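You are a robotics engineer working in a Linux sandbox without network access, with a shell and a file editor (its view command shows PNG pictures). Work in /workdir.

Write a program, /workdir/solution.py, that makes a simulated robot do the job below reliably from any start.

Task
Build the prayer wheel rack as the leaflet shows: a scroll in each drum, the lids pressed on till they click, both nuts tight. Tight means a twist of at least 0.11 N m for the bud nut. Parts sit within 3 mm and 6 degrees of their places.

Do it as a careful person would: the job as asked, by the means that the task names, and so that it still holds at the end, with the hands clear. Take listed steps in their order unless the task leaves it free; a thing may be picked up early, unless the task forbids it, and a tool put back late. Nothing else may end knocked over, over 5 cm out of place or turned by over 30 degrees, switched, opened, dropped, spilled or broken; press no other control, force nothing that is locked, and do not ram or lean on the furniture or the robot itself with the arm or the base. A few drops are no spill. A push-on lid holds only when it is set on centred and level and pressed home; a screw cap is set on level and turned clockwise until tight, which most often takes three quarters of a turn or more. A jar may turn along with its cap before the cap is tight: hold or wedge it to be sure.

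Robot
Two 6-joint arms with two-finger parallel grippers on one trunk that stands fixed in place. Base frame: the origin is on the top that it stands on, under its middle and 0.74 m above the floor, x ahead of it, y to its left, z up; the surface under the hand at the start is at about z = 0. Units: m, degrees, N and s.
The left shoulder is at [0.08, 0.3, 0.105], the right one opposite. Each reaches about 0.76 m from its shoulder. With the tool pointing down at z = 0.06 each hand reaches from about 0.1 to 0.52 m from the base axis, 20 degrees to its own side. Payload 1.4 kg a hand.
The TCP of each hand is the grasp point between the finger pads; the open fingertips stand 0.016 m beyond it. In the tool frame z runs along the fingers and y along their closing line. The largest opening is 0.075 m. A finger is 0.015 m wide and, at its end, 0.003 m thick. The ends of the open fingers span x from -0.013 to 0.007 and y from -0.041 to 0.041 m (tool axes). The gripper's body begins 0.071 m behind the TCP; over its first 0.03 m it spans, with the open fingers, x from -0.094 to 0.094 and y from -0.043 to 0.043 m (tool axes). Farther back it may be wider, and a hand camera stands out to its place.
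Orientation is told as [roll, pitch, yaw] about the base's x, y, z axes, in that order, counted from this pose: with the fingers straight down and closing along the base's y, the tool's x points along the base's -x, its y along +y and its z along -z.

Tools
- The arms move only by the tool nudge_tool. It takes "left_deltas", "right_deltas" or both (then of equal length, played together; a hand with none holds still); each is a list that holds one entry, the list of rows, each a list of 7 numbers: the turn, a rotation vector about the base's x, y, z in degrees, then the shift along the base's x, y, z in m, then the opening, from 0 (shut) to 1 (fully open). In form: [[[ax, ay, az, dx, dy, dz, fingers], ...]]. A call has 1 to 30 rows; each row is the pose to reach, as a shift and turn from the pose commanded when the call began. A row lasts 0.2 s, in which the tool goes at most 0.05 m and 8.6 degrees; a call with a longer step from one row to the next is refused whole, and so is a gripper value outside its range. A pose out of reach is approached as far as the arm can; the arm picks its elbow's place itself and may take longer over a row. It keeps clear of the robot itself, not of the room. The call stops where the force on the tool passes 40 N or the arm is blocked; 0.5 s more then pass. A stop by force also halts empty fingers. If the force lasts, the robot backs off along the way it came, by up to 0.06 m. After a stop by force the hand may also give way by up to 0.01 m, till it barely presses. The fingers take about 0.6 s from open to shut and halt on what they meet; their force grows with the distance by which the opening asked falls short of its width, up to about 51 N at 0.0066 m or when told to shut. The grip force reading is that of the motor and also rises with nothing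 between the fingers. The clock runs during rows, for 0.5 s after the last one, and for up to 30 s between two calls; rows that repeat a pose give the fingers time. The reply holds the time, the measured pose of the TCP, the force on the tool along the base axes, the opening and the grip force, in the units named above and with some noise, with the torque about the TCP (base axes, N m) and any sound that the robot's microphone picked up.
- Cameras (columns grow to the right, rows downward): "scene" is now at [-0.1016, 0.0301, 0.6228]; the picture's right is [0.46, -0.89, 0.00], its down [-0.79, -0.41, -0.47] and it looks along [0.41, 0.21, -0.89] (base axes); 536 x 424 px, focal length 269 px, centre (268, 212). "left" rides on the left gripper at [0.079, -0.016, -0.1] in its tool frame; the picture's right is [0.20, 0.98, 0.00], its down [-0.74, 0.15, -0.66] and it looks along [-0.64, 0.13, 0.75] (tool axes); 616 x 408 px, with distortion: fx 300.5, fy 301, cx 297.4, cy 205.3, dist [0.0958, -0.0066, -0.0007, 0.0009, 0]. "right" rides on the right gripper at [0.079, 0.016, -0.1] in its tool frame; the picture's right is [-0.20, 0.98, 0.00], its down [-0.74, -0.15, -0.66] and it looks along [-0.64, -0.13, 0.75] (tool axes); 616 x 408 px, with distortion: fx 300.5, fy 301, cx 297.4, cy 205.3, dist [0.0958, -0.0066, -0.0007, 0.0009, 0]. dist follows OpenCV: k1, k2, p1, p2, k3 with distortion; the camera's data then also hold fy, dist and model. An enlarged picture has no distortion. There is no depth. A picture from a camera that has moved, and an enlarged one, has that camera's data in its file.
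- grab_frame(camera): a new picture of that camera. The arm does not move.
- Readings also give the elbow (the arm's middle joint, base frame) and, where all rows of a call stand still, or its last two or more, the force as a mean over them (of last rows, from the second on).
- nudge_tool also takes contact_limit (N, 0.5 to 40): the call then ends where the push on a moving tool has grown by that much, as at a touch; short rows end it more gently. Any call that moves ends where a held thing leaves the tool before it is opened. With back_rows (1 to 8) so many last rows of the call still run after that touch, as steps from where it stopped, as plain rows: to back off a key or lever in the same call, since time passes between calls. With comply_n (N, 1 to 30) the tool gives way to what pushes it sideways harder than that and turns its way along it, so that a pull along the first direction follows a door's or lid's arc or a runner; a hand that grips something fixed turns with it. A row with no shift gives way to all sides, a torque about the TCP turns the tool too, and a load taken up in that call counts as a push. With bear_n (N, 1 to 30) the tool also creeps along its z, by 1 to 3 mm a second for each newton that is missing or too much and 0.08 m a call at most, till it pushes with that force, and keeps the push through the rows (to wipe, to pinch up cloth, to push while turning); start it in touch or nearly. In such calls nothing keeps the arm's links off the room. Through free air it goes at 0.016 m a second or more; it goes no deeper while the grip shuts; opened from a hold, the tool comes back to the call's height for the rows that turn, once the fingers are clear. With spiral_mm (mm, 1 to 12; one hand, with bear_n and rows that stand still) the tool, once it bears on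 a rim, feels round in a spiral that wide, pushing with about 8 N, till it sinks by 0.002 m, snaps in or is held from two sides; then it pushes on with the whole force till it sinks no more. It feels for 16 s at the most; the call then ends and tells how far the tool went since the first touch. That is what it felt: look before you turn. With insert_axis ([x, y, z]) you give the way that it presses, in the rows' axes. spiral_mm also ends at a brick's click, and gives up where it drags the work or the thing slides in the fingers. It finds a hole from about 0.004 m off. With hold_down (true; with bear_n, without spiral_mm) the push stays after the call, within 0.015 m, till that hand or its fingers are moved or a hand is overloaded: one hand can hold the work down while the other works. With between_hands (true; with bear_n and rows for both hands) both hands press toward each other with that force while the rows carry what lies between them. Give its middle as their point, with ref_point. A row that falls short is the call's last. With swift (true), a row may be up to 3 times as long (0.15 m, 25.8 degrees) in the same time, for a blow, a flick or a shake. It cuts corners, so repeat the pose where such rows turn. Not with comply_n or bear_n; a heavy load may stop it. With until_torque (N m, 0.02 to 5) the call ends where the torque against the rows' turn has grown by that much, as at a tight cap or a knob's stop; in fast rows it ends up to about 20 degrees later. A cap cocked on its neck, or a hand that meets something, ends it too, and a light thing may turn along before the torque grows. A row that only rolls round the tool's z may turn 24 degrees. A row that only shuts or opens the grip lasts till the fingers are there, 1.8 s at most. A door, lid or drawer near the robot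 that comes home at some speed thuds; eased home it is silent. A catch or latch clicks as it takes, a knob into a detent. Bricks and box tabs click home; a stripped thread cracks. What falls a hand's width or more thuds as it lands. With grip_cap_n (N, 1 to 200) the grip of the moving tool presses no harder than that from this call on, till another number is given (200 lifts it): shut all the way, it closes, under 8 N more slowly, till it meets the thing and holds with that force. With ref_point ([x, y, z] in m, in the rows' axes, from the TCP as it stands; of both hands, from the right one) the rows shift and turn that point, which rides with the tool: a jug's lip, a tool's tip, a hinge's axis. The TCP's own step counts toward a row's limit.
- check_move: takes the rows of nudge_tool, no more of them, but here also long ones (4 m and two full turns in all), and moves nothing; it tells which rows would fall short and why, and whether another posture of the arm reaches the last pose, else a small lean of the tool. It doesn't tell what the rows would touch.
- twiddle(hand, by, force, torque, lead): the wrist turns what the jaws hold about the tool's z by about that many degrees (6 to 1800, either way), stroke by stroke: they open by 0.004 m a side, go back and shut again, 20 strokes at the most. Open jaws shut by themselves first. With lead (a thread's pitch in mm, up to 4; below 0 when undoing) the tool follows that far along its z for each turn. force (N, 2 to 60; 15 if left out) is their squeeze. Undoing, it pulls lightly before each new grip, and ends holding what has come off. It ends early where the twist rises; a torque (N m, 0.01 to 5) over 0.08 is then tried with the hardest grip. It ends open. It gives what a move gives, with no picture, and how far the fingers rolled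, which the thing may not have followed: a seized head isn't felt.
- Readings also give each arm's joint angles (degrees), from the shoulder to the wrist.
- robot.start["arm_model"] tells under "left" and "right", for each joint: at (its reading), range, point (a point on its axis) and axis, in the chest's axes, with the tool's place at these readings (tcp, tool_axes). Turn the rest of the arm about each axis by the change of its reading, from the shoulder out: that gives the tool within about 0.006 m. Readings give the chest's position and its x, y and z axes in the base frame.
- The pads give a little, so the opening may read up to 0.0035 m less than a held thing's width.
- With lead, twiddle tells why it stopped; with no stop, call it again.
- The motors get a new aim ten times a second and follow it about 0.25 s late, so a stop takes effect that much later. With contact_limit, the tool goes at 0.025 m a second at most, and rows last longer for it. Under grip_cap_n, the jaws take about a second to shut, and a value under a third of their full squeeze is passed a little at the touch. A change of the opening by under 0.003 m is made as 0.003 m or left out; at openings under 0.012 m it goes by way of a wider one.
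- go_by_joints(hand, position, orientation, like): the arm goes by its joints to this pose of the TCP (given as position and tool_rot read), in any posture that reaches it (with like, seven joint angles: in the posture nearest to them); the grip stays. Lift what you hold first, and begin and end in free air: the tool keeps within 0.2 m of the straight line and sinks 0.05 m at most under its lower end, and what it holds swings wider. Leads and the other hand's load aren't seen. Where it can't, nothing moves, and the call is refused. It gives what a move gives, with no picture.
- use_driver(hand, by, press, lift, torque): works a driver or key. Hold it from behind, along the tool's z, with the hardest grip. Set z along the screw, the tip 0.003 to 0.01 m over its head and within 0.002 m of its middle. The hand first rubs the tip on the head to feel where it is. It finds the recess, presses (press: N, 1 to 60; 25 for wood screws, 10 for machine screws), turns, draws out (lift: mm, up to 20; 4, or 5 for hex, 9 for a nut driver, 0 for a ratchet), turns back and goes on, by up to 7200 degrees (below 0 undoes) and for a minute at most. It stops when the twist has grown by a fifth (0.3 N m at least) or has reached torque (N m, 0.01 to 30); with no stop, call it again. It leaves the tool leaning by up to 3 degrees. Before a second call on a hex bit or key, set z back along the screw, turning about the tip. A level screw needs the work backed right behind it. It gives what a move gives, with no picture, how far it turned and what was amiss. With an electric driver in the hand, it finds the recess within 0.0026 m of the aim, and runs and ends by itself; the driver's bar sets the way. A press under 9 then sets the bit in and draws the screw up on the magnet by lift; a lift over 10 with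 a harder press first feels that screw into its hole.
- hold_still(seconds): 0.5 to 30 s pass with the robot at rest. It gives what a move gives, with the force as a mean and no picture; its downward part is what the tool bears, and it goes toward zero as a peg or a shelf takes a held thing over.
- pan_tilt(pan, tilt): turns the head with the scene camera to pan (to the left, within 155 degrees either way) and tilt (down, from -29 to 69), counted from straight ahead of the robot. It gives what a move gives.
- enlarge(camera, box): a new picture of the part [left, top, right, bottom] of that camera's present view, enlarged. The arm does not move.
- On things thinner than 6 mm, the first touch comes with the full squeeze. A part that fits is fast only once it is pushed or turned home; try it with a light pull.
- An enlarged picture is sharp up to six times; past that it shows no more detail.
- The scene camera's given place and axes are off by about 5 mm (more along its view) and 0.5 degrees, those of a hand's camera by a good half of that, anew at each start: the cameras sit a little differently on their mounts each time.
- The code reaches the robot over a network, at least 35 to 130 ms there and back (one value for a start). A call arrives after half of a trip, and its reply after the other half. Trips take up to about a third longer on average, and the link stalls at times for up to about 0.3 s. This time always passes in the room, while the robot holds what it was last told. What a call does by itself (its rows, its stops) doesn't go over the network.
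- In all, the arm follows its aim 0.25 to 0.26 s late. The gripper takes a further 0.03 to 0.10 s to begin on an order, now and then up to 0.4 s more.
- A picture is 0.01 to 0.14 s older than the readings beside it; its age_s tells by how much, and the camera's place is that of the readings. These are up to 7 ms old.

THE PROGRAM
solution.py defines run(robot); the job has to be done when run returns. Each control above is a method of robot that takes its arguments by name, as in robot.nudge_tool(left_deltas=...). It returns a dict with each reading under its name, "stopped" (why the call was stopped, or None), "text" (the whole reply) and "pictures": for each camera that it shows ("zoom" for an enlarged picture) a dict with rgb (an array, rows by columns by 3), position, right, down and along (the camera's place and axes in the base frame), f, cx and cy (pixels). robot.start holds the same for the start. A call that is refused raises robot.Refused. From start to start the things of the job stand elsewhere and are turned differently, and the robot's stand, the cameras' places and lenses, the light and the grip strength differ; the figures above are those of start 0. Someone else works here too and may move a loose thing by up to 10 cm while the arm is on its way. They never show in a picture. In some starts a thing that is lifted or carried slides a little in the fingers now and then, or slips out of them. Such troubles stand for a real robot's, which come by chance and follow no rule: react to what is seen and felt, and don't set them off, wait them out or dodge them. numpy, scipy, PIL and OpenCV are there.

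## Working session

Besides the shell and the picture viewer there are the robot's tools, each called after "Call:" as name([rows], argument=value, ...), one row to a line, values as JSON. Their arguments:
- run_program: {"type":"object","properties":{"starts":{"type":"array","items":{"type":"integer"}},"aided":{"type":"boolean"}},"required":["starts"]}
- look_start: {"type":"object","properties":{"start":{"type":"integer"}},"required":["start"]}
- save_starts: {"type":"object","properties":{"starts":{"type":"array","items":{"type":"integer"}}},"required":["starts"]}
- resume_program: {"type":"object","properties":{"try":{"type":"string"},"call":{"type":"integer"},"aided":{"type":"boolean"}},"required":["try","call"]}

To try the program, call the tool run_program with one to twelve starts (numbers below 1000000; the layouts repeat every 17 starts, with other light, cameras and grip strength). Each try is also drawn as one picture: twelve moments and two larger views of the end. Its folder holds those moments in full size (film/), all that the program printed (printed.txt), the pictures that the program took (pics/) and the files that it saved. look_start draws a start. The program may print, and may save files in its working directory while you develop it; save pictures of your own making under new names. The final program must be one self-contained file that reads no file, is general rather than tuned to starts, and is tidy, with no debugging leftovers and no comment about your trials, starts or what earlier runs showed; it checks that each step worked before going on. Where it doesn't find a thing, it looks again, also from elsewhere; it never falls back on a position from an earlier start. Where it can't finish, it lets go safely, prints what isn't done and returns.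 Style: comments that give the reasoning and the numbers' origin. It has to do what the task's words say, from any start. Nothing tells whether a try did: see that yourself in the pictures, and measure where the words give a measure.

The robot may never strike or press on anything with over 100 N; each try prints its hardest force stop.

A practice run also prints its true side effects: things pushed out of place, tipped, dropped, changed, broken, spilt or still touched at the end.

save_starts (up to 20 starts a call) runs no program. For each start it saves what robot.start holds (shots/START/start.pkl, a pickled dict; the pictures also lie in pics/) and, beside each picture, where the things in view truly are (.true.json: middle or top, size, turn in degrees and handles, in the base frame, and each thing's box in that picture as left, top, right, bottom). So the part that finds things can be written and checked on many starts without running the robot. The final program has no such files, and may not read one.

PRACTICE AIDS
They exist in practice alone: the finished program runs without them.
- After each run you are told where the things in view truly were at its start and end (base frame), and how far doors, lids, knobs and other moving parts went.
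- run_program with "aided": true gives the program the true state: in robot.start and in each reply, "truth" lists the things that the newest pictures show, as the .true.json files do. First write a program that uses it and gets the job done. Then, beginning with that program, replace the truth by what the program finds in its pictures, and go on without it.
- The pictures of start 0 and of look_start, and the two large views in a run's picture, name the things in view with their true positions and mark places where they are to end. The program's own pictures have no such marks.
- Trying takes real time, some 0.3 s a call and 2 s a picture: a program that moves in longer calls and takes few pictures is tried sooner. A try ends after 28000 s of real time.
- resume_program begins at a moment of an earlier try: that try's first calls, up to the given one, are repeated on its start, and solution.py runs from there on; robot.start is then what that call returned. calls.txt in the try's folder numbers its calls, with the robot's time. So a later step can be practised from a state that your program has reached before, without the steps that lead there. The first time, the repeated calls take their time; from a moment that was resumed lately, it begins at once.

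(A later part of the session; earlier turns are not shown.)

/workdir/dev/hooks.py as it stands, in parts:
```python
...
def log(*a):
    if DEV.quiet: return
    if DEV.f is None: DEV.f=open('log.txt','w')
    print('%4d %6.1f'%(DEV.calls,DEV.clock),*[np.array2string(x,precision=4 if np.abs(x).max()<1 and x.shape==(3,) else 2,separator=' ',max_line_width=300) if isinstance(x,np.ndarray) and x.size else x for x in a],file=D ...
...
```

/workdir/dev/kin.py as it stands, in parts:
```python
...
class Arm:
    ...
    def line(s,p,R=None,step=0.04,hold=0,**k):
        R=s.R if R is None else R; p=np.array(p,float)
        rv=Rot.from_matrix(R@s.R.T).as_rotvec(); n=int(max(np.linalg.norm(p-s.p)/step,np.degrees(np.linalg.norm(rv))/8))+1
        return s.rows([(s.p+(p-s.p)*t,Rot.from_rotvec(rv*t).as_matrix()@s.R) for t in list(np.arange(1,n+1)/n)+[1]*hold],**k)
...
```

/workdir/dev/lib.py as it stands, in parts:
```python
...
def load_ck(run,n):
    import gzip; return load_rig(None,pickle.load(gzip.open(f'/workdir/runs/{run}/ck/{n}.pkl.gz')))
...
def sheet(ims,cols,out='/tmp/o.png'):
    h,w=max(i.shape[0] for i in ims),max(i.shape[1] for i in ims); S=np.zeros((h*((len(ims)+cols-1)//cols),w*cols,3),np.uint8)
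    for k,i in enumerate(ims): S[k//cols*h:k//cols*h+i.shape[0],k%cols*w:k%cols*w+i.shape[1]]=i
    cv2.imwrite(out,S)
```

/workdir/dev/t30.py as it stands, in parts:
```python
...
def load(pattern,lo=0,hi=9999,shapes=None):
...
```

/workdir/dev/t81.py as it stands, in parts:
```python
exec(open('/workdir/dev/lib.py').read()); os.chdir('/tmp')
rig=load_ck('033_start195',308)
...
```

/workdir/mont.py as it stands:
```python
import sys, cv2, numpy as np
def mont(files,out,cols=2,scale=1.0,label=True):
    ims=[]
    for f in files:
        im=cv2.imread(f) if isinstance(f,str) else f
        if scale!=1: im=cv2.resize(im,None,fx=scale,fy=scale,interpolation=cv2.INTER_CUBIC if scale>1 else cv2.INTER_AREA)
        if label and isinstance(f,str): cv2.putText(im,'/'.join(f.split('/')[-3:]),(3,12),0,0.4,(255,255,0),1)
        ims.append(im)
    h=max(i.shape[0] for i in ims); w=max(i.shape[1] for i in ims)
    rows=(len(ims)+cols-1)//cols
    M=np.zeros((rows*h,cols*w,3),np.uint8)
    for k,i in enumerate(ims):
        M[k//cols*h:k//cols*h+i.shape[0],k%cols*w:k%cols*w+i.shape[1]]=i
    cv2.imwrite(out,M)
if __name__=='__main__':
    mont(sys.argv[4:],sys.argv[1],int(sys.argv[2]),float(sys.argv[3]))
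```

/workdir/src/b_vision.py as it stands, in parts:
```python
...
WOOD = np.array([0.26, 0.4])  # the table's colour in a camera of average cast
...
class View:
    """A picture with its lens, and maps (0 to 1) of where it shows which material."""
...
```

View /workdir/runs/034_start195/film.png

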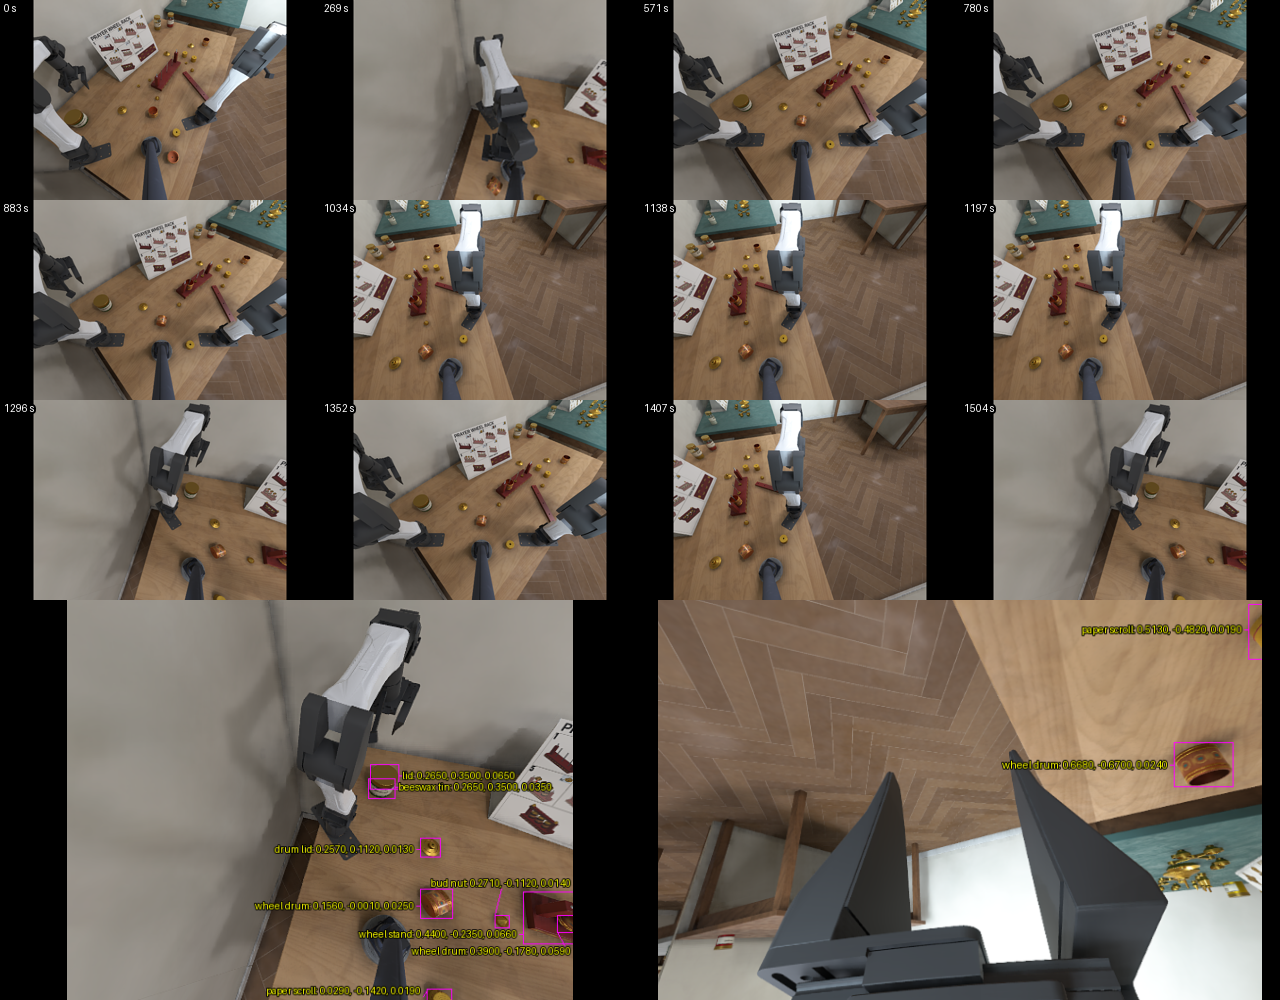

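```bash
cd /workdir && ./sg 034_start195 340 404 "like" | cut -c1-150 | head -50; ls runs/034_start195/insp | head -8; cat > /tmp/v.py <<'EOF'
exec(open('/workdir/dev/lib.py').read())
ims=[]
for f in sorted(glob.glob('/workdir/runs/034_start195/insp/*.pkl'))[:6]:
    pic=pickle.load(open(f,'rb'))[0]; im=cv2.imdecode(pic['rgb'],1)[:,:,::-1].copy(); cv2.putText(im,f[-8:-4],(5,20),0,0.7,(255,255,0),2); ims.append(im)
sheet(ims,3)
EOF
python /tmp/v.py; cat src/b_vision.py
```

```text
 350 330.2 like ['drum'] [0.1266 -0.0022 0.0298] share 0.48 fill 0.58 spill 0.07 wood 0.89
 350 330.2 like ['drum'] [0.1738 -0.0137 0.0303] share 0.47 fill 0.58 spill 0.07 wood 0.89
 350 330.2 like ['drum'] [0.1738 -0.0137 0.0304] share 0.47 fill 0.58 spill 0.07 wood 0.89
 350 330.2 like ['drum'] [0.1266 -0.0019 0.0298] share 0.48 fill 0.58 spill 0.07 wood 0.89
 358 342.5 like ['drum'] [0.1277 0.0047 0.0231] share 0.52 fill 0.43 spill 0.00 wood 1.00
 358 342.5 like ['drum'] [0.1753 -0.0053 0.0226] share 0.51 fill 0.44 spill 0.00 wood 1.00
 358 342.5 like ['drum'] [0.1752 -0.0053 0.0226] share 0.51 fill 0.44 spill 0.00 wood 1.00
 358 342.5 like ['drum'] [0.1278 0.0049 0.0229] share 0.52 fill 0.44 spill 0.00 wood 1.00
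 366 353.4 SETBACK the drum isn't made out from close by 
 372 358.7 like ['drum'] [0.156 -0.0043 0.0014] share 0.47 fill 0.60 spill 0.15 wood 0.82
 372 358.7 like ['drum'] [0.1312 0.0014 0.0251] share 0.71 fill 0.62 spill 0.00 wood 1.00
 372 358.7 like ['drum'] [0.1789 -0.0087 0.0249] share 0.56 fill 0.62 spill 0.00 wood 1.00
 372 358.7 like ['drum'] [0.1788 -0.0086 0.0254] share 0.56 fill 0.62 spill 0.00 wood 1.00
 372 358.7 like ['drum'] [0.1312 0.0014 0.0251] share 0.71 fill 0.62 spill 0.00 wood 1.00
 386 370.9 like ['drum'] [0.1292 0.0034 0.0248] share 0.48 fill 0.40 spill 0.00 wood 1.00
 386 370.9 like ['drum'] [0.1762 -0.0076 0.0254] share 0.50 fill 0.40 spill 0.00 wood 1.00
 394 382.4 like ['drum'] [0.1251 -0.0032 0.0303] share 0.46 fill 0.58 spill 0.07 wood 0.89
 394 382.4 like ['drum'] [0.1733 -0.0148 0.0309] share 0.51 fill 0.58 spill 0.08 wood 0.89
 394 382.4 like ['drum'] [0.1739 -0.0143 0.0308] share 0.48 fill 0.58 spill 0.07 wood 0.89
 394 382.4 like ['drum'] [0.1266 -0.0017 0.0306] share 0.49 fill 0.58 spill 0.06 wood 0.90
 404 398.3 like ['drum'] [0.1277 0.0018 0.0264] share 0.65 fill 0.48 spill 0.00 wood 1.00
 404 398.3 like ['drum'] [0.1747 -0.008 0.0238] share 0.54 fill 0.48 spill 0.00 wood 1.00
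 404 398.3 like ['drum'] [0.1748 -0.008 0.0238] share 0.54 fill 0.48 spill 0.00 wood 1.00
 404 398.3 like ['drum'] [0.1277 0.0019 0.0264] share 0.65 fill 0.48 spill 0.00 wood 1.00
 404 398.3 SETBACK the drum isn't made out from close by 
0350.pkl
0358.pkl
0366.pkl
0386.pkl
0394.pkl
0404.pkl
0430.pkl
0438.pkl


# ---------------------------------------------------------------------------------------------
# Pictures, and shapes whose outlines are fitted to them
# ---------------------------------------------------------------------------------------------

FAR = 3.0
WOOD = np.array([0.26, 0.4])  # the table's colour in a camera of average cast


def sample(image, uv):
    """Bilinear samples of an image at an array of pixel positions."""
    flat = uv.reshape(-1, 2).astype(np.float32)
    if not len(flat):
        return np.zeros(uv.shape[:-1] + image.shape[2:])
    rows = np.pad(flat, ((0, -len(flat) % 1024), (0, 0))).reshape(-1, 1024, 2)
    out = cv2.remap(image, rows, None, cv2.INTER_LINEAR, borderMode=cv2.BORDER_REPLICATE)
    return out.reshape(-1, *image.shape[2:])[:len(flat)].reshape(uv.shape[:-1] + image.shape[2:])


class View:
    """A picture with its lens, and maps (0 to 1) of where it shows which material."""

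    def __init__(self, picture, cast=(0, 0)):
        self.picture = picture  #DEV
        self.rgb = cv2.GaussianBlur(picture["rgb"].astype(np.float32), (0, 0), 0.6)
        self.size = np.array(self.rgb.shape[1::-1])
        self.f = np.array([picture["f"], picture.get("fy", picture["f"])])
        self.centre = np.array([picture["cx"], picture["cy"]]) - 0.5  # as an index, not a corner
        self.dist = np.array(picture.get("dist", np.zeros(5)), float)
        self.told = shift(*picture["position"])
        axes = np.array([picture["right"], picture["down"], picture["along"]]).T
        self.told[:3, :3] = Rotation.from_matrix(axes).as_matrix()
        # Ratios of the channels don't depend on the brightness. With u = log R/G, v = log G/B, less
        # the camera's cast, the table is at WOOD, grey and white are near (0.05, 0.05), brass and
        # paper at v > 0.9, copper at u > 0.6, and lacquer, even with a sheen, at u > v + 0.2.
        self.hue = (-np.diff(np.log(self.rgb + 4)) - cast).astype(np.float32)
        u, v = self.hue[..., 0], self.hue[..., 1]
        gold = ramp(v, 0.55, 0.9)
        self.warmth, self.robot = u + v, np.full_like(u, FAR)  # how near the robot's body is
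        self.maps = {"gold": gold,
                     "copper": np.maximum(gold, ramp(u, 0.4, 0.62) * ramp(v, 0.25, 0.45)),
                     "red": ramp(u - v, 0.03, 0.22) * ramp(u, 0.08, 0.18),
                     "black": ramp(self.rgb[..., 0], 110, 70) * ramp(u + v, 0.75, 0.5),
                     "wall": ramp(u + v, 0.42, 0.34) * ramp(u, -0.08, 0),
                     "wood": ((np.abs(u - 0.28) < 0.17) & (np.abs(v - 0.42) < 0.2)).astype(np.float32)}

    def project(self, P):
        """Pixels of points given in the camera's axes."""
        depth = np.maximum(P[..., 2], 1e-3)
        x, y = P[..., 0] / depth, P[..., 1] / depth
        k1, k2, p1, p2, _ = self.dist
        r2 = np.minimum(x * x + y * y, 4)
        k = 1 + r2 * (k1 + k2 * r2)
        return np.stack([x * k + 2 * p1 * x * y + p2 * (r2 + 2 * x * x),
                         y * k + p1 * (r2 + 2 * y * y) + 2 * p2 * x * y], -1) * self.f + self.centre

    def on_level(self, camera, uv, z):
        """Where the ray of a pixel meets the level z, or None."""
        plain = np.reshape((uv - self.centre) / self.f, (1, 1, 2))
        ray = camera[:3, :3] @ np.r_[cv2.undistortPoints(plain, np.eye(3), self.dist).ravel(), 1]
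        return camera[:3, 3] + ray * (z - camera[2, 3]) / ray[2] if ray[2] < -0.1 else None

    def inside(self, uv, margin=2):
        return ((uv > margin) & (uv < self.size - 1 - margin)).all(-1)

    def shows(self, uv, depth):
        return self.inside(uv) & (sample(self.robot, uv) > depth) & (depth > 0.02)


# Each shape gives its outline as seen from an eye (points, and the outward normals of the planes
# of sight through them), and tells which points it hides from that eye. Shapes are given in mm.

class Box:
    def __init__(self, centre, size, colour="red", bevel=0):
        self.centre, self.half = np.multiply(centre, MM), np.multiply(size, MM / 2)
        self.colour, self.bevel = colour, bevel * MM

    def outline(self, eye):
        e, core, P, N = eye - self.centre, self.half - self.bevel, [], []
        for k, a, b in itertools.product(range(3), (-1, 1), (-1, 1)):
            i, j = (k + 1) % 3, (k + 2) % 3
            if (e[i] * a > self.half[i]) != (e[j] * b > self.half[j]):
                count = max(2, round(self.half[k] / (2.5 * MM)))
                Q = np.zeros((count, 3))
                Q[:, k] = ((np.arange(count) + 0.5) / count * 2 - 1) * (core[k] - MM)
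                Q[:, i], Q[:, j] = a * core[i], b * core[j]
                n = unit(np.cross(np.eye(3)[k], Q - e))
                N.append(n * np.sign(n[:, i] * a + n[:, j] * b)[:, None])
                P.append(self.centre + Q + self.bevel * N[-1])
        return np.vstack(P + [np.zeros((0, 3))]), np.vstack(N + [np.zeros((0, 3))])

    def hides(self, eye, P, grow):
        d = eye - P + 1e-12
        a, b = (self.centre - self.half - grow - P) / d, (self.centre + self.half + grow - P) / d
        near, far = np.minimum(a, b).max(1), np.maximum(a, b).min(1)
        return (far > near) & (far > 0) & (near < 1)

    def distance(self, P):
        d = np.abs(P - self.centre) - self.half + self.bevel
        return norm(np.maximum(d, 0), axis=-1) + np.minimum(d.max(-1), 0) - self.bevel


class Turned:
    """A convex body of revolution; the profile lists (radius, height) from the bottom up. One can
    look into it from above through its bore. Its outline has a point every pitch."""

    def __init__(self, profile, colour, x=0, pitch=2, bore=0):
        self.r, self.z, self.bore = *np.transpose(profile) * MM, bore * MM
        self.centre, self.colour, self.pitch = np.array([x * MM, 0, 0]), colour, pitch * MM

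    def outline(self, eye):
        e, r, z = eye - self.centre, self.r, self.z
        # Each face (bottom, the bands, top) is seen up to some angle round from the eye's side.
        # A band ends there in a straight edge; a corner ring shows between two such angles.
        n = np.vstack([[0, -1], unit(np.c_[np.diff(z), -np.diff(r)]), [0, 1]])
        cosine = (n[:, 0] * np.r_[r[0], r] - n[:, 1] * (e[2] - np.r_[z[0], z])) / np.maximum(
            n[:, 0] * norm(e[:2]), 1e-9)
        end, rows = np.arccos(np.clip(cosine, -1, 1)), []  # angle, radius, height, tangent
        for k in range(len(r)):
            count = round(abs(end[k + 1] - end[k]) * r[k] / self.pitch)
            rows += [(end[k] + (end[k + 1] - end[k]) * (i + 0.5) / count, r[k], z[k], 0, 1, 0)
                     for i in range(count)]
            if k + 1 < len(r) and abs(cosine[k + 1]) < 1:
                dr, dz = r[k + 1] - r[k], z[k + 1] - z[k]
                count = round(np.hypot(dr, dz) / self.pitch)
                rows += [(end[k + 1], r[k] + dr * (i + 0.5) / count, z[k] + dz * (i + 0.5) / count,
                          dr, 0, dz) for i in range(count)]
        rows = np.reshape(rows, (-1, 6))
        rows = np.vstack([rows, rows * [-1, 1, 1, 1, 1, 1]])
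        a = np.arctan2(e[1], e[0]) + rows[:, 0]
        out = np.c_[np.cos(a), np.sin(a), 0 * a]
        Q = rows[:, 1:2] * out + rows[:, 2:3] * UP
        N = unit(np.cross(rows[:, 3:4] * out + rows[:, 4:5] * np.cross(UP, out) + rows[:, 5:] * UP, Q - e))
        return self.centre + Q, N * np.sign(((Q - z.mean() * UP) * N).sum(1))[:, None]

    def beyond(self, p):
        """How far points, counted from its centre, lie outside the profile (negative inside)."""
        return np.hypot(p[..., 0], p[..., 1]) - np.interp(p[..., 2], self.z, self.r)

    def hides(self, eye, P, grow):
        p, d = P - self.centre, eye - P + 1e-12
        a, b = (d[:, :2] ** 2).sum(1), (p[:, :2] * d[:, :2]).sum(1)
        root = np.sqrt(np.maximum(b * b - a * ((p[:, :2] ** 2).sum(1) - (self.r.max() + grow) ** 2), 0))
        low, high = (self.z[0] - grow - p[:, 2]) / d[:, 2], (self.z[-1] + grow - p[:, 2]) / d[:, 2]
        near = np.maximum(np.maximum((-b - root) / a, np.minimum(low, high)), 0)
        far = np.minimum(np.minimum((-b + root) / a, np.maximum(low, high)), 1)
        t = near[:, None] + (far - near)[:, None] * np.linspace(0.03, 0.97, 7)
        rays = p[:, None] + t[..., None] * d[:, None]
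        solid = (self.beyond(rays) < grow) & (norm(rays[..., :2], axis=-1) > self.bore - grow)
        return (far > near) & solid.any(1)

    def distance(self, P):
        p = P - self.centre
        d = np.stack([self.beyond(p), np.maximum(self.z[0] - p[..., 2], p[..., 2] - self.z[-1])], -1)
        return norm(np.maximum(d, 0), axis=-1) + np.minimum(d.max(-1), 0)


class Ring:
    """A circle that shows as a plain edge from above (facing 1) or from below (facing -1)."""
    colour = "plain"

    def __init__(self, r, z, x=0, facing=1):
        self.r, self.centre, self.facing = r * MM, np.array([x, 0, z]) * MM, facing

    def outline(self, eye):
        count = max(12, round(np.pi * self.r / MM)) * int((eye - self.centre)[2] * self.facing > 0)
        a = np.linspace(0, 2 * np.pi, count, endpoint=False)
        out = np.c_[np.cos(a), np.sin(a), 0 * a]
        Q = self.centre + self.r * out
        N = unit(np.cross(np.cross(UP, out), Q - eye))
        return Q, N * np.sign((N * out).sum(1))[:, None]

    def hides(self, eye, P, grow):
        return np.zeros(len(P), bool)

    def distance(self, P):
        return np.ones(P.shape[:-1])


class Wedge:
    """A length of one finger between two sections, each (z, x back, x front, y inside, y outside)."""

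    def __init__(self, sections, width, side, colour):
        self.corners = np.array([[(back, inner, z), (front, inner, z), (front, outer, z), (back, outer, z)]
                                 for z, back, front, inner, outer in sections]) * MM
        self.corners[..., 1] = side * (self.corners[..., 1] + width / 2)
        a, b = self.corners
        self.middle, self.colour = self.corners.mean((0, 1)), colour
        normals = np.vstack([unit(np.cross(np.roll(a, -1, 0) - a, b - a)), UP, UP])
        points = np.vstack([a, a[0], b[0]])
        self.normals = normals * np.sign(((points - self.middle) * normals).sum(1))[:, None]
        self.levels = (self.normals * points).sum(1)

    def outline(self, eye):
        seen, (a, b) = self.normals @ eye > self.levels, self.corners
        lines = [(a[k], b[k]) for k in range(4) if seen[k] != seen[k - 1 if k else 3]]
        lines += [(a[k], a[(k + 1) % 4]) for k in range(4) if seen[k] != seen[4] and a[0, 2] > 0.015]
        P, N = [np.zeros((0, 3))], [np.zeros((0, 3))]
        for start, end in lines:
            count = max(2, round(norm(end - start) / (1.5 * MM)))
            P.append(start + (end - start) * ((np.arange(count) + 0.5) / count)[:, None])
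            n = unit(np.cross(end - start, P[-1] - eye))
            N.append(n * np.sign(((P[-1] - self.middle) * n).sum(1))[:, None])
        return np.vstack(P), np.vstack(N)

    def hides(self, eye, P, grow):
        rate = (eye - P) @ self.normals.T + 1e-12
        t = (self.levels + grow - P @ self.normals.T) / rate
        near, far = np.where(rate < 0, t, 0).max(1), np.where(rate > 0, t, 1).min(1)
        return far > np.maximum(near, 0)


def outline(shapes, T, others=()):
    """Visible outline points, normals and materials of a model that stands at T before the camera.
    others lists what may hide it, as (pose before the camera, shapes)."""
    eye = inv(T)[:3, 3]
    pieces = [(i, *shape.outline(eye)) for i, shape in enumerate(shapes) if shape.colour]
    P, N = np.vstack([p[1] for p in pieces]), np.vstack([p[2] for p in pieces])
    owner = np.concatenate([np.full(len(p[1]), p[0]) for p in pieces])
    C = np.array([shapes[i].colour for i in owner], str)
    before, keep = P + unit(eye - P) * 2 * MM, np.ones(len(P), bool)
    behind = P + 0.5 * (P - eye) + 1.2 * MM * N  # an edge doesn't show against its own material
    for i, shape in enumerate(shapes):
        alike = (C == shape.colour) & (shape.colour in ("red", "copper", "gold"))
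        keep &= (owner == i) | ~shape.hides(eye, np.where(alike[:, None], behind, before), 0.2 * MM)
    for pose, screen in others:
        far_eye, far_points = inv(pose)[:3, 3], apply(inv(pose) @ T, before)
        for shape in screen:
            keep &= ~shape.hides(far_eye, far_points, 0.6 * MM)
    return P[keep], N[keep], C[keep]


def in_pixels(view, T, P, N):
    """Outline points in the picture: pixels, normals, pixels per step of the model, and if in view."""
    points, normals, tiny = apply(T, P), N @ T[:3, :3].T, 1e-5
    uv = view.project(points)
    along = unit(view.project(points + tiny * np.cross(normals, unit(points))) - uv)
    n = np.c_[along[:, 1], -along[:, 0]]
    rate = ((view.project(points + tiny * normals) - uv) * n).sum(1)[:, None] / tiny
    return uv, n * np.sign(rate), np.c_[np.cross(P, N), N] * np.abs(rate), view.shows(uv, points[:, 2])


def search(view, shapes, T, cov, others=(), seed=0, rounds=6, count=400):
    """Coarse pose (model to camera): an annealed random search, within the covariance cov, for the
    outline that has the model's material on its inner side and not on its outer side."""
    rng, root, colour = np.random.default_rng(seed), np.linalg.cholesky(cov), shapes[0].colour
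    X = np.zeros((1, 6))
    for level in range(rounds):
        best, width = T @ step(root @ X[0]), 0.5 ** level
        P, N, C = outline(shapes, best, others if level > 1 else ())
        pick = np.flatnonzero(C == colour)
        pick = pick[::max(1, len(pick) // 120)]
        uv, n, J, shown = in_pixels(view, best, P[pick], N[pick])
        if shown.sum() < 5:
            break
        doubt = np.sqrt(np.median(((J[shown] @ root) ** 2).sum(1))) * width
        blur = max(1.0, min(0.3 * doubt, 0.2 * np.ptp(uv[shown], axis=0).min()))
        if doubt < 0.7:
            break
        image = cv2.GaussianBlur(view.maps[colour], (0, 0), 0.7 * blur)
        X = np.vstack([X, X[rng.integers(len(X), size=count)] + rng.normal(size=(count, 6)) * width])
        D = X @ root.T
        R = T[:3, :3] @ Rotation.from_rotvec(D[:, :3]).as_matrix()
        U = view.project(P[pick] @ R.transpose(0, 2, 1) + apply(T, D[:, 3:])[:, None])
        contrast = (sample(image, U - 1.3 * blur * n) - sample(image, U + 1.3 * blur * n)) * view.inside(U, 0)
        score = contrast.sum(1) / max(shown.sum(), 0.3 * len(pick)) - 0.004 * (X ** 2).sum(1)
        X = X[np.argsort(-score)[:count // (20 if level < rounds // 2 else 60)]]
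    return T @ step(root @ X[0])


def edges(view, uv, n, C, reach):
    """The four likeliest edges along each normal: their offsets in pixels and their weights."""
    d = np.arange(-reach - 3, reach + 3.01, 0.5)
    line, across = uv[:, None] + d[:, None] * n[:, None], np.c_[-n[:, 1], n[:, 0]][:, None]
    rgb = sum(sample(view.rgb, line + k * across) for k in (-1.2, 0, 1.2)) / 3
    change, light = norm(rgb[:, 8:-4] - rgb[:, 4:-8], axis=2), rgb.mean(2) + 25
    inner, outer, fits = light[:, 2:-10], light[:, 10:-2], np.ones(change.shape)
    contrast, warmth = change / np.sqrt(inner * outer), sample(view.warmth, line)
    warmer = warmth[:, 2:-10] - warmth[:, 10:-2]
    for colour in set(C):
        k = C == colour
        if colour in view.maps:  # that material inside, and best another one outside
            m = sample(view.maps[colour], line[k])
            fits[k] = 0.25 * m[:, 1:-11] + 0.75 * np.clip(m[:, 1:-11] - m[:, 11:-1], -0.3, 1)
        if colour in ("gold", "copper"):  # where metal mirrors something pale, it is still the warmer side
            fits[k] = np.maximum(fits[k], 0.5 * ramp(warmer[k], 0.15, 0.45))
        if colour == "copper":  # the drum's print pales at its very edge, so copper close by will do
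            fits[k] = np.maximum(fits[k], 0.4 * (1 - m[:, 11:-1]) * m.max(1).mean())
        if colour == "steel":  # greyer than what lies behind it
            fits[k] = ramp(warmer[k], 0.02, -0.12)
    weight = np.maximum(fits, 0) * contrast / (contrast + 0.12) * view.inside(line[:, 6:-6], 1)
    before, here, after = change[:, :-2], change[:, 1:-1], change[:, 2:]
    weight = weight[:, 1:-1] * ((here >= before) & (here > after))
    offset = d[7:-7] + 0.25 * (before - after) / np.minimum(before - 2 * here + after, -1e-6)
    offset += (0.4 * (outer - inner) / (outer + inner))[:, 1:-1]  # blur lets the light side grow
    best = np.argsort(-weight, 1)[:, :4]
    return np.take_along_axis(offset, best, 1), np.take_along_axis(weight, best, 1)


def fit(view, shapes, T, prior, cov, others=()):
    """Fine pose from the edges near the outline at T, weighed against the pose prior (covariance
    cov). Returns the pose, its covariance, the share of the outline found and its point count."""
    # A seventh unknown lets blur and shading swell the whole outline by some 0.3 pixels, which
    # would otherwise pass for nearness. In close views the model's own error outweighs the pixel.
    W, reaches = np.pad(inv(cov), (0, 1)) + np.diag([0] * 6 + [0.3 ** -2]), [7, 4, 3]
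    fuzz = np.clip(0.25 * MM * view.f[0] / norm(T[:3, 3]), 1, 2.5)
    for _ in range(9):
        reach = fuzz * reaches[0]
        P, N, C = outline(shapes, T, others)
        uv, n, J, shown = in_pixels(view, T, P, N)
        if shown.sum() < 8:
            return T, cov, 0.0, 0
        offset, weight = edges(view, uv[shown], n[shown], C[shown], reach)
        J, x, off_prior = np.c_[J, C != "plain"][shown], np.zeros(7), np.r_[gap(prior, T), 0]
        for sigma in np.geomspace(0.45 * reach, 0.16 * reach, 6):
            w = weight * np.exp(-0.5 * ((offset - (J @ x)[:, None]) / sigma) ** 2)
            w /= w.sum(1, keepdims=True) + 0.08
            found = w.sum(1)
            # Neighbouring points err alike, so each counts as twice as noisy as it is.
            H = J.T @ (J * found[:, None]) / (2 * sigma) ** 2 + W
            x = np.linalg.solve(H, J.T @ (w * offset).sum(1) / (2 * sigma) ** 2 - W @ off_prior)
        T = T @ step(x[:6])
        if np.abs(J[:, :6] @ x[:6]).max() < 0.3 * reach:  # settled at this reach
            reaches.pop(0)
            if not reaches:
                break
    fit.last = dict(P=P[shown], M=N[shown], C=C[shown], J=J, w=found, swell=x[6], sigma=sigma, res=(w * offset).sum(1) / np.maximum(found, 1e-9) - J @ x)  #DEV
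    # The rail's long edges fit as well when it is shifted lengthwise, so its ends and holes have to
    # be found too. Mere grain passes for up to half of these small edges, hence the deduction.
    share, across = found.mean(), N[shown, 0] ** 2
    if shapes is SHAPES["rail"] and across.sum() > 1:
        share = min(share, found @ across / across.sum() - 0.1)
    return T, inv(H)[:6, :6], share, len(found)
```

View /tmp/o.png

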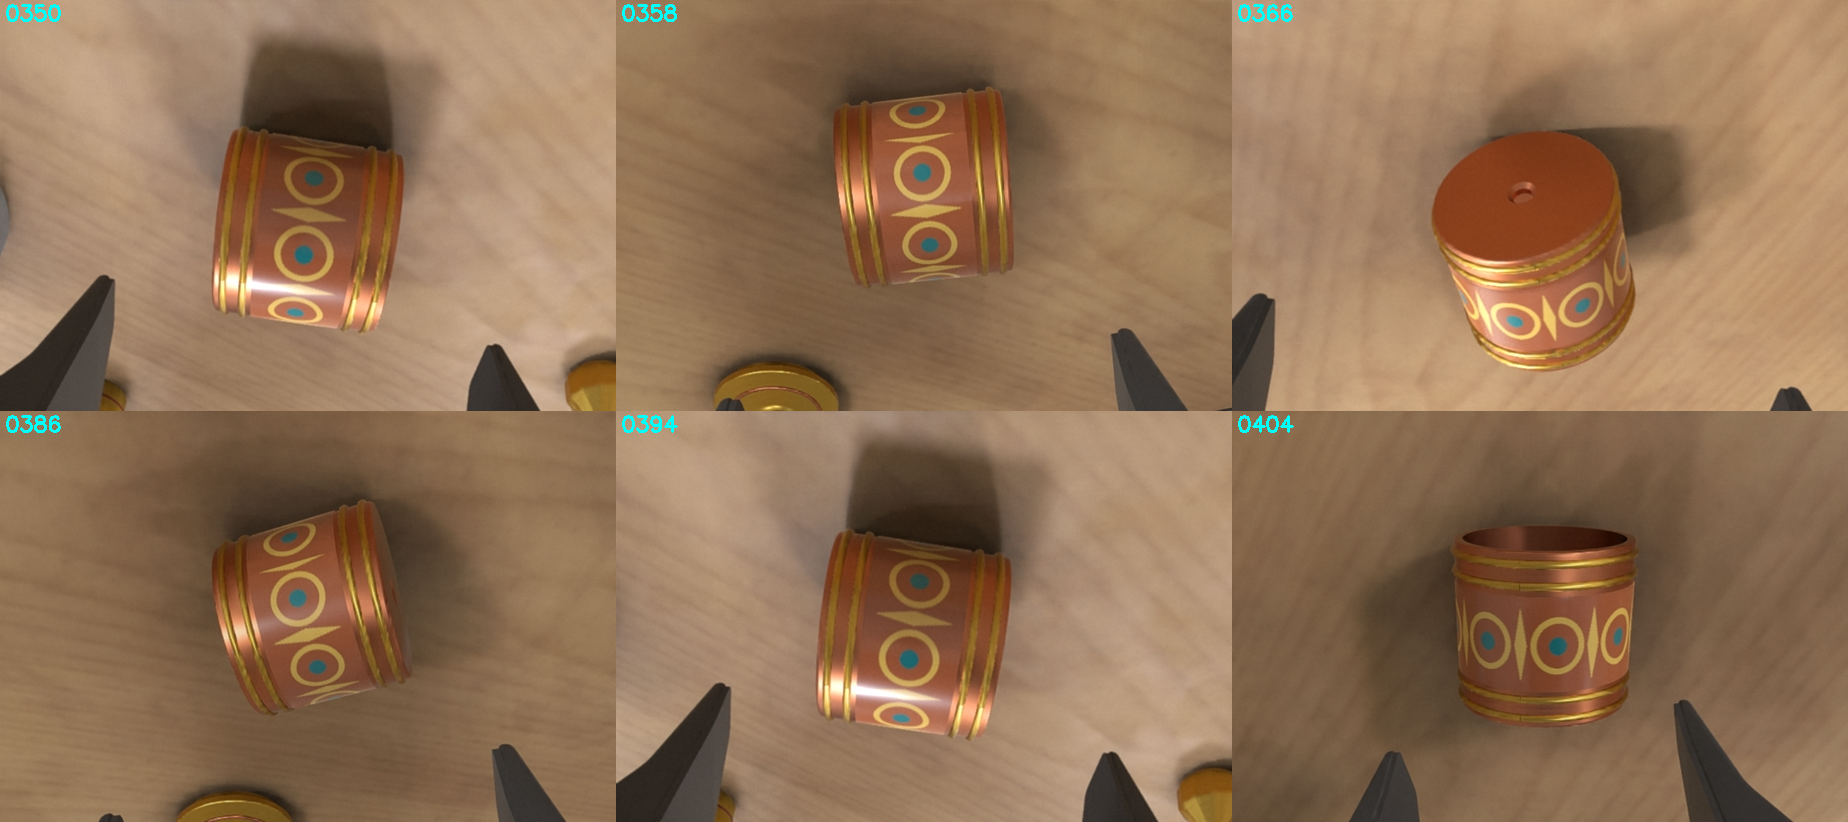

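```bash
cd /workdir && cat > /tmp/v.py <<'EOF'
exec(open('/workdir/dev/lib.py').read())
rig=load_ck('033_start195',308); print(rig.casts)
ims=[]
for f in sorted(glob.glob('/workdir/runs/034_start195/insp/*.pkl'))[1:4]:
    pic,a=pickle.load(open(f,'rb'))[:2]; pic['rgb']=cv2.imdecode(pic['rgb'],1); v=View(pic,rig.casts[rig.arms[a].hand])
    u,w=v.hue[...,0],v.hue[...,1]
    H=np.histogram2d(w.ravel(),u.ravel(),bins=(204,308),range=((-.2,1.4),(-.2,2.2)))[0]; H=cv2.resize(np.clip(np.log1p(H)*50,0,255).astype(np.uint8)[::-1],None,fx=2,fy=2,interpolation=0); H=np.dstack([H]*3)
    for x in np.arange(0,1.41,.2): cv2.line(H,(int((x+.2)/2.4*616),0),(int((x+.2)/2.4*616),408),(0,90,0)); cv2.line(H,(0,int(408-(x+.2)/1.6*408)),(616,int(408-(x+.2)/1.6*408)),(0,90,0))
    g=lambda m: np.dstack([(255*np.clip(m,0,1)).astype(np.uint8)]*3)
    ims+=[g(v.maps['copper']),g((u-0.65*w)/0.3+0.2),H]
sheet(ims,3)
EOF
python /tmp/v.py; ls -d runs/* | tr '\n' ' '; ls runs/*/fits/*_drum_*.pkl | wc -l
```

```text
{'scene': array([-0.016, -0.088]), 'left': array([-0.018, -0.109]), 'right': array([0., 0.])}
runs/002_start1 runs/003_start1 runs/004_start1 runs/005_start1 runs/006_start1 runs/007_start1 runs/007_start11 runs/008_start1 runs/009_start1 runs/010_start1 runs/011_start1 runs/011_start18 runs/011_start35 runs/012_start1 runs/013_start1 runs/013_start20 runs/014_start1 runs/015_start1 runs/015_start3 runs/016_start1 runs/016_start3 runs/017_start1 runs/018_start1 runs/019_start1 runs/020_start1 runs/021_start1 runs/022_start102 runs/022_start104 runs/022_start105 runs/022_start106 runs/022_start107 runs/022_start108 runs/022_start109 runs/022_start111 runs/022_start112 runs/022_start113 runs/022_start114 runs/022_start115 runs/023_start1 runs/024_start1 runs/024_start3 runs/025_start121 runs/025_start123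 runs/025_start124 runs/025_start127 runs/025_start128 runs/025_start131 runs/026_start121 runs/026_start128 runs/027_start137 runs/027_start140 runs/028_start153 runs/028_start157 runs/028_start158 runs/028_start161 runs/028_start165 runs/028_start168 runs/029_start16 runs/030_start169 runs/030_start178 runs/031_start154 runs/031_start156 runs/031_start159 runs/031_start160 runs/031_start185 runs/031_start186 runs/032_start185 runs/033_start163 runs/033_start164 runs/033_start166 runs/033_start167 runs/033_start174 runs/033_start195 runs/034_start195 2477
```

View /tmp/o.png

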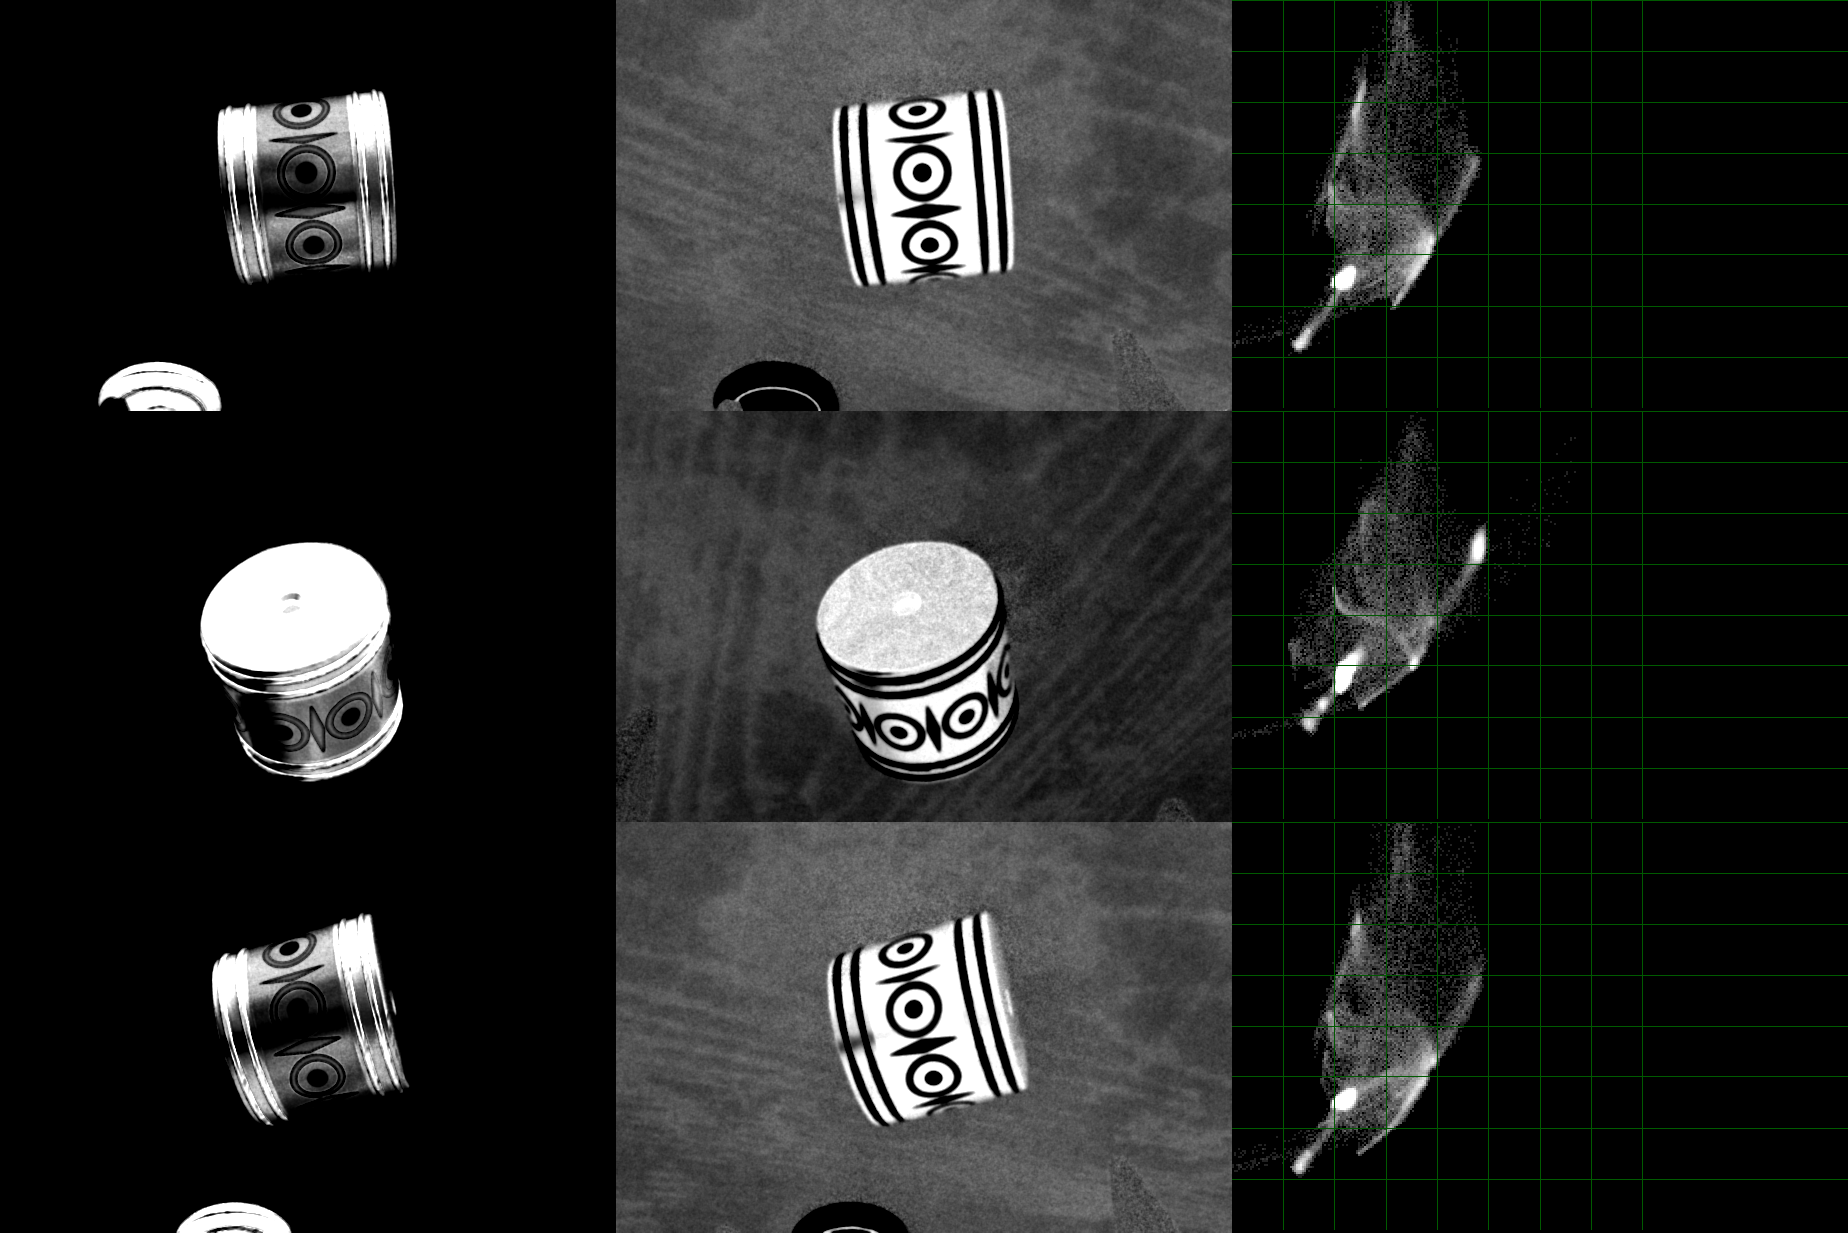

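```bash
cd /workdir && cat > /tmp/v.py <<'EOF'
exec(open('/workdir/dev/lib.py').read())
import gzip
for r in sorted(glob.glob('/workdir/runs/0[23]*')):
    f=sorted(glob.glob(r+'/ck/*.gz'))
    if not f: continue
    d=pickle.load(gzip.open(f[0]))['rig']
    if 'casts' not in d: continue
    # wood colour in this run's own hand pictures
    hands={l.split()[0]:l.split()[4] for l in open(r+'/log.txt') if l.split()[2:3]==['fit']}
    got={'left':[],'right':[]}
    fs=sorted(glob.glob(r+'/fits/*_stand_*.pkl'))
    for g in fs[:6]+fs[6::25]:
        h=hands.get(str(int(os.path.basename(g)[:4])))
        if h not in got: continue
        pic=pickle.load(open(g,'rb'))[0]; pic['rgb']=cv2.imdecode(pic['rgb'],1); v=View(pic); got[h].append(np.median(v.hue[v.maps['wood']>0.9],0)-WOOD)
    print(r[14:],int(r.split('start')[1])%17,*[np.round(np.zeros(2)+d['casts'][k],2) for k in('scene','left','right')],'|',*['%s±%s'%(np.round(np.mean(got[h],0),2),np.round(np.std(got[h],0),2)) for h in got if got[h]])
EOF
OMP_NUM_THREADS=1 python /tmp/v.py
```

```text
030_start169 16 [-0.03 -0.04] [-0.01 -0.01] [0. 0.] | [-0.04 -0.07]±[0.01 0.01]
030_start178 8 [-0.02  0.03] [-0.01 -0.08] [0. 0.] | [-0.04 -0.13]±[0.   0.01] [-0.02  0.  ]±[0. 0.]
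031_start154 1 [0.03 0.05] [0.03 0.04] [0.02 0.05] | [0.03 0.02]±[0.02 0.03] [0.02 0.  ]±[0.01 0.03]
031_start156 3 [-0.03 -0.04] [-0.01 -0.02] [-0.   -0.03] | [-0.04 -0.07]±[0.01 0.02] [-0.02 -0.05]±[0.01 0.01]
031_start159 6 [-0.01 -0.02] [-0.04 -0.06] [-0.04 -0.04] | [-0.04 -0.07]±[0.   0.01] [-0.04 -0.06]±[0.   0.01]
031_start160 7 [-0.03  0.02] [-0.01  0.03] [-0.01  0.04] | [-0.02 -0.01]±[0.01 0.03] [-0.02 -0.01]±[0. 0.]
031_start185 15 [-0.04  0.  ] [-0.05 -0.05] [-0.02  0.  ] | [-0.08 -0.09]±[0.   0.01] [-0.02  0.  ]±[0.01 0.01]
031_start186 16 [0.01 0.03] [0.03 0.03] [0. 0.] | [-0.04 -0.04]±[0.01 0.02] [0.01 0.01]±[0.01 0.02]
032_start185 15 [-0.04  0.  ] [-0.05 -0.05] [-0.02  0.  ] | [-0.02  0.  ]±[0.01 0.01]
033_start163 10 [-0.04 -0.01] [0.   0.02] [0.01 0.05] | [-0.   -0.02]±[0.01 0.03] [-0.02 -0.04]±[0.02 0.03]
033_start164 11 [ 0.05 -0.01] [-0.02 -0.03] [-0.   -0.04] | [-0.02 -0.04]±[0.01 0.01] [ 0.   -0.05]±[0.01 0.01]
033_start166 13 [ 0.01 -0.  ] [0.02 0.03] [0.01 0.  ] | [ 0.   -0.02]±[0.   0.01] [-0.   -0.01]±[0.01 0.01]
033_start167 14 [ 0.01 -0.01] [-0.01 -0.02] [-0.   -0.03] | [-0.01 -0.03]±[0.01 0.02] [-0.01 -0.08]±[0.01 0.02]
033_start174 4 [0.02 0.02] [0.01 0.02] [0.07 0.06] | [-0.01 -0.06]±[0.   0.01] [0.03 0.02]±[0.01 0.02]
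033_start195 8 [-0.02 -0.09] [-0.02 -0.11] [0. 0.] | [-0.04 -0.14]±[0.01 0.01]
034_start195 8 [-0.02 -0.09] [-0.02 -0.11] [0. 0.] |
```

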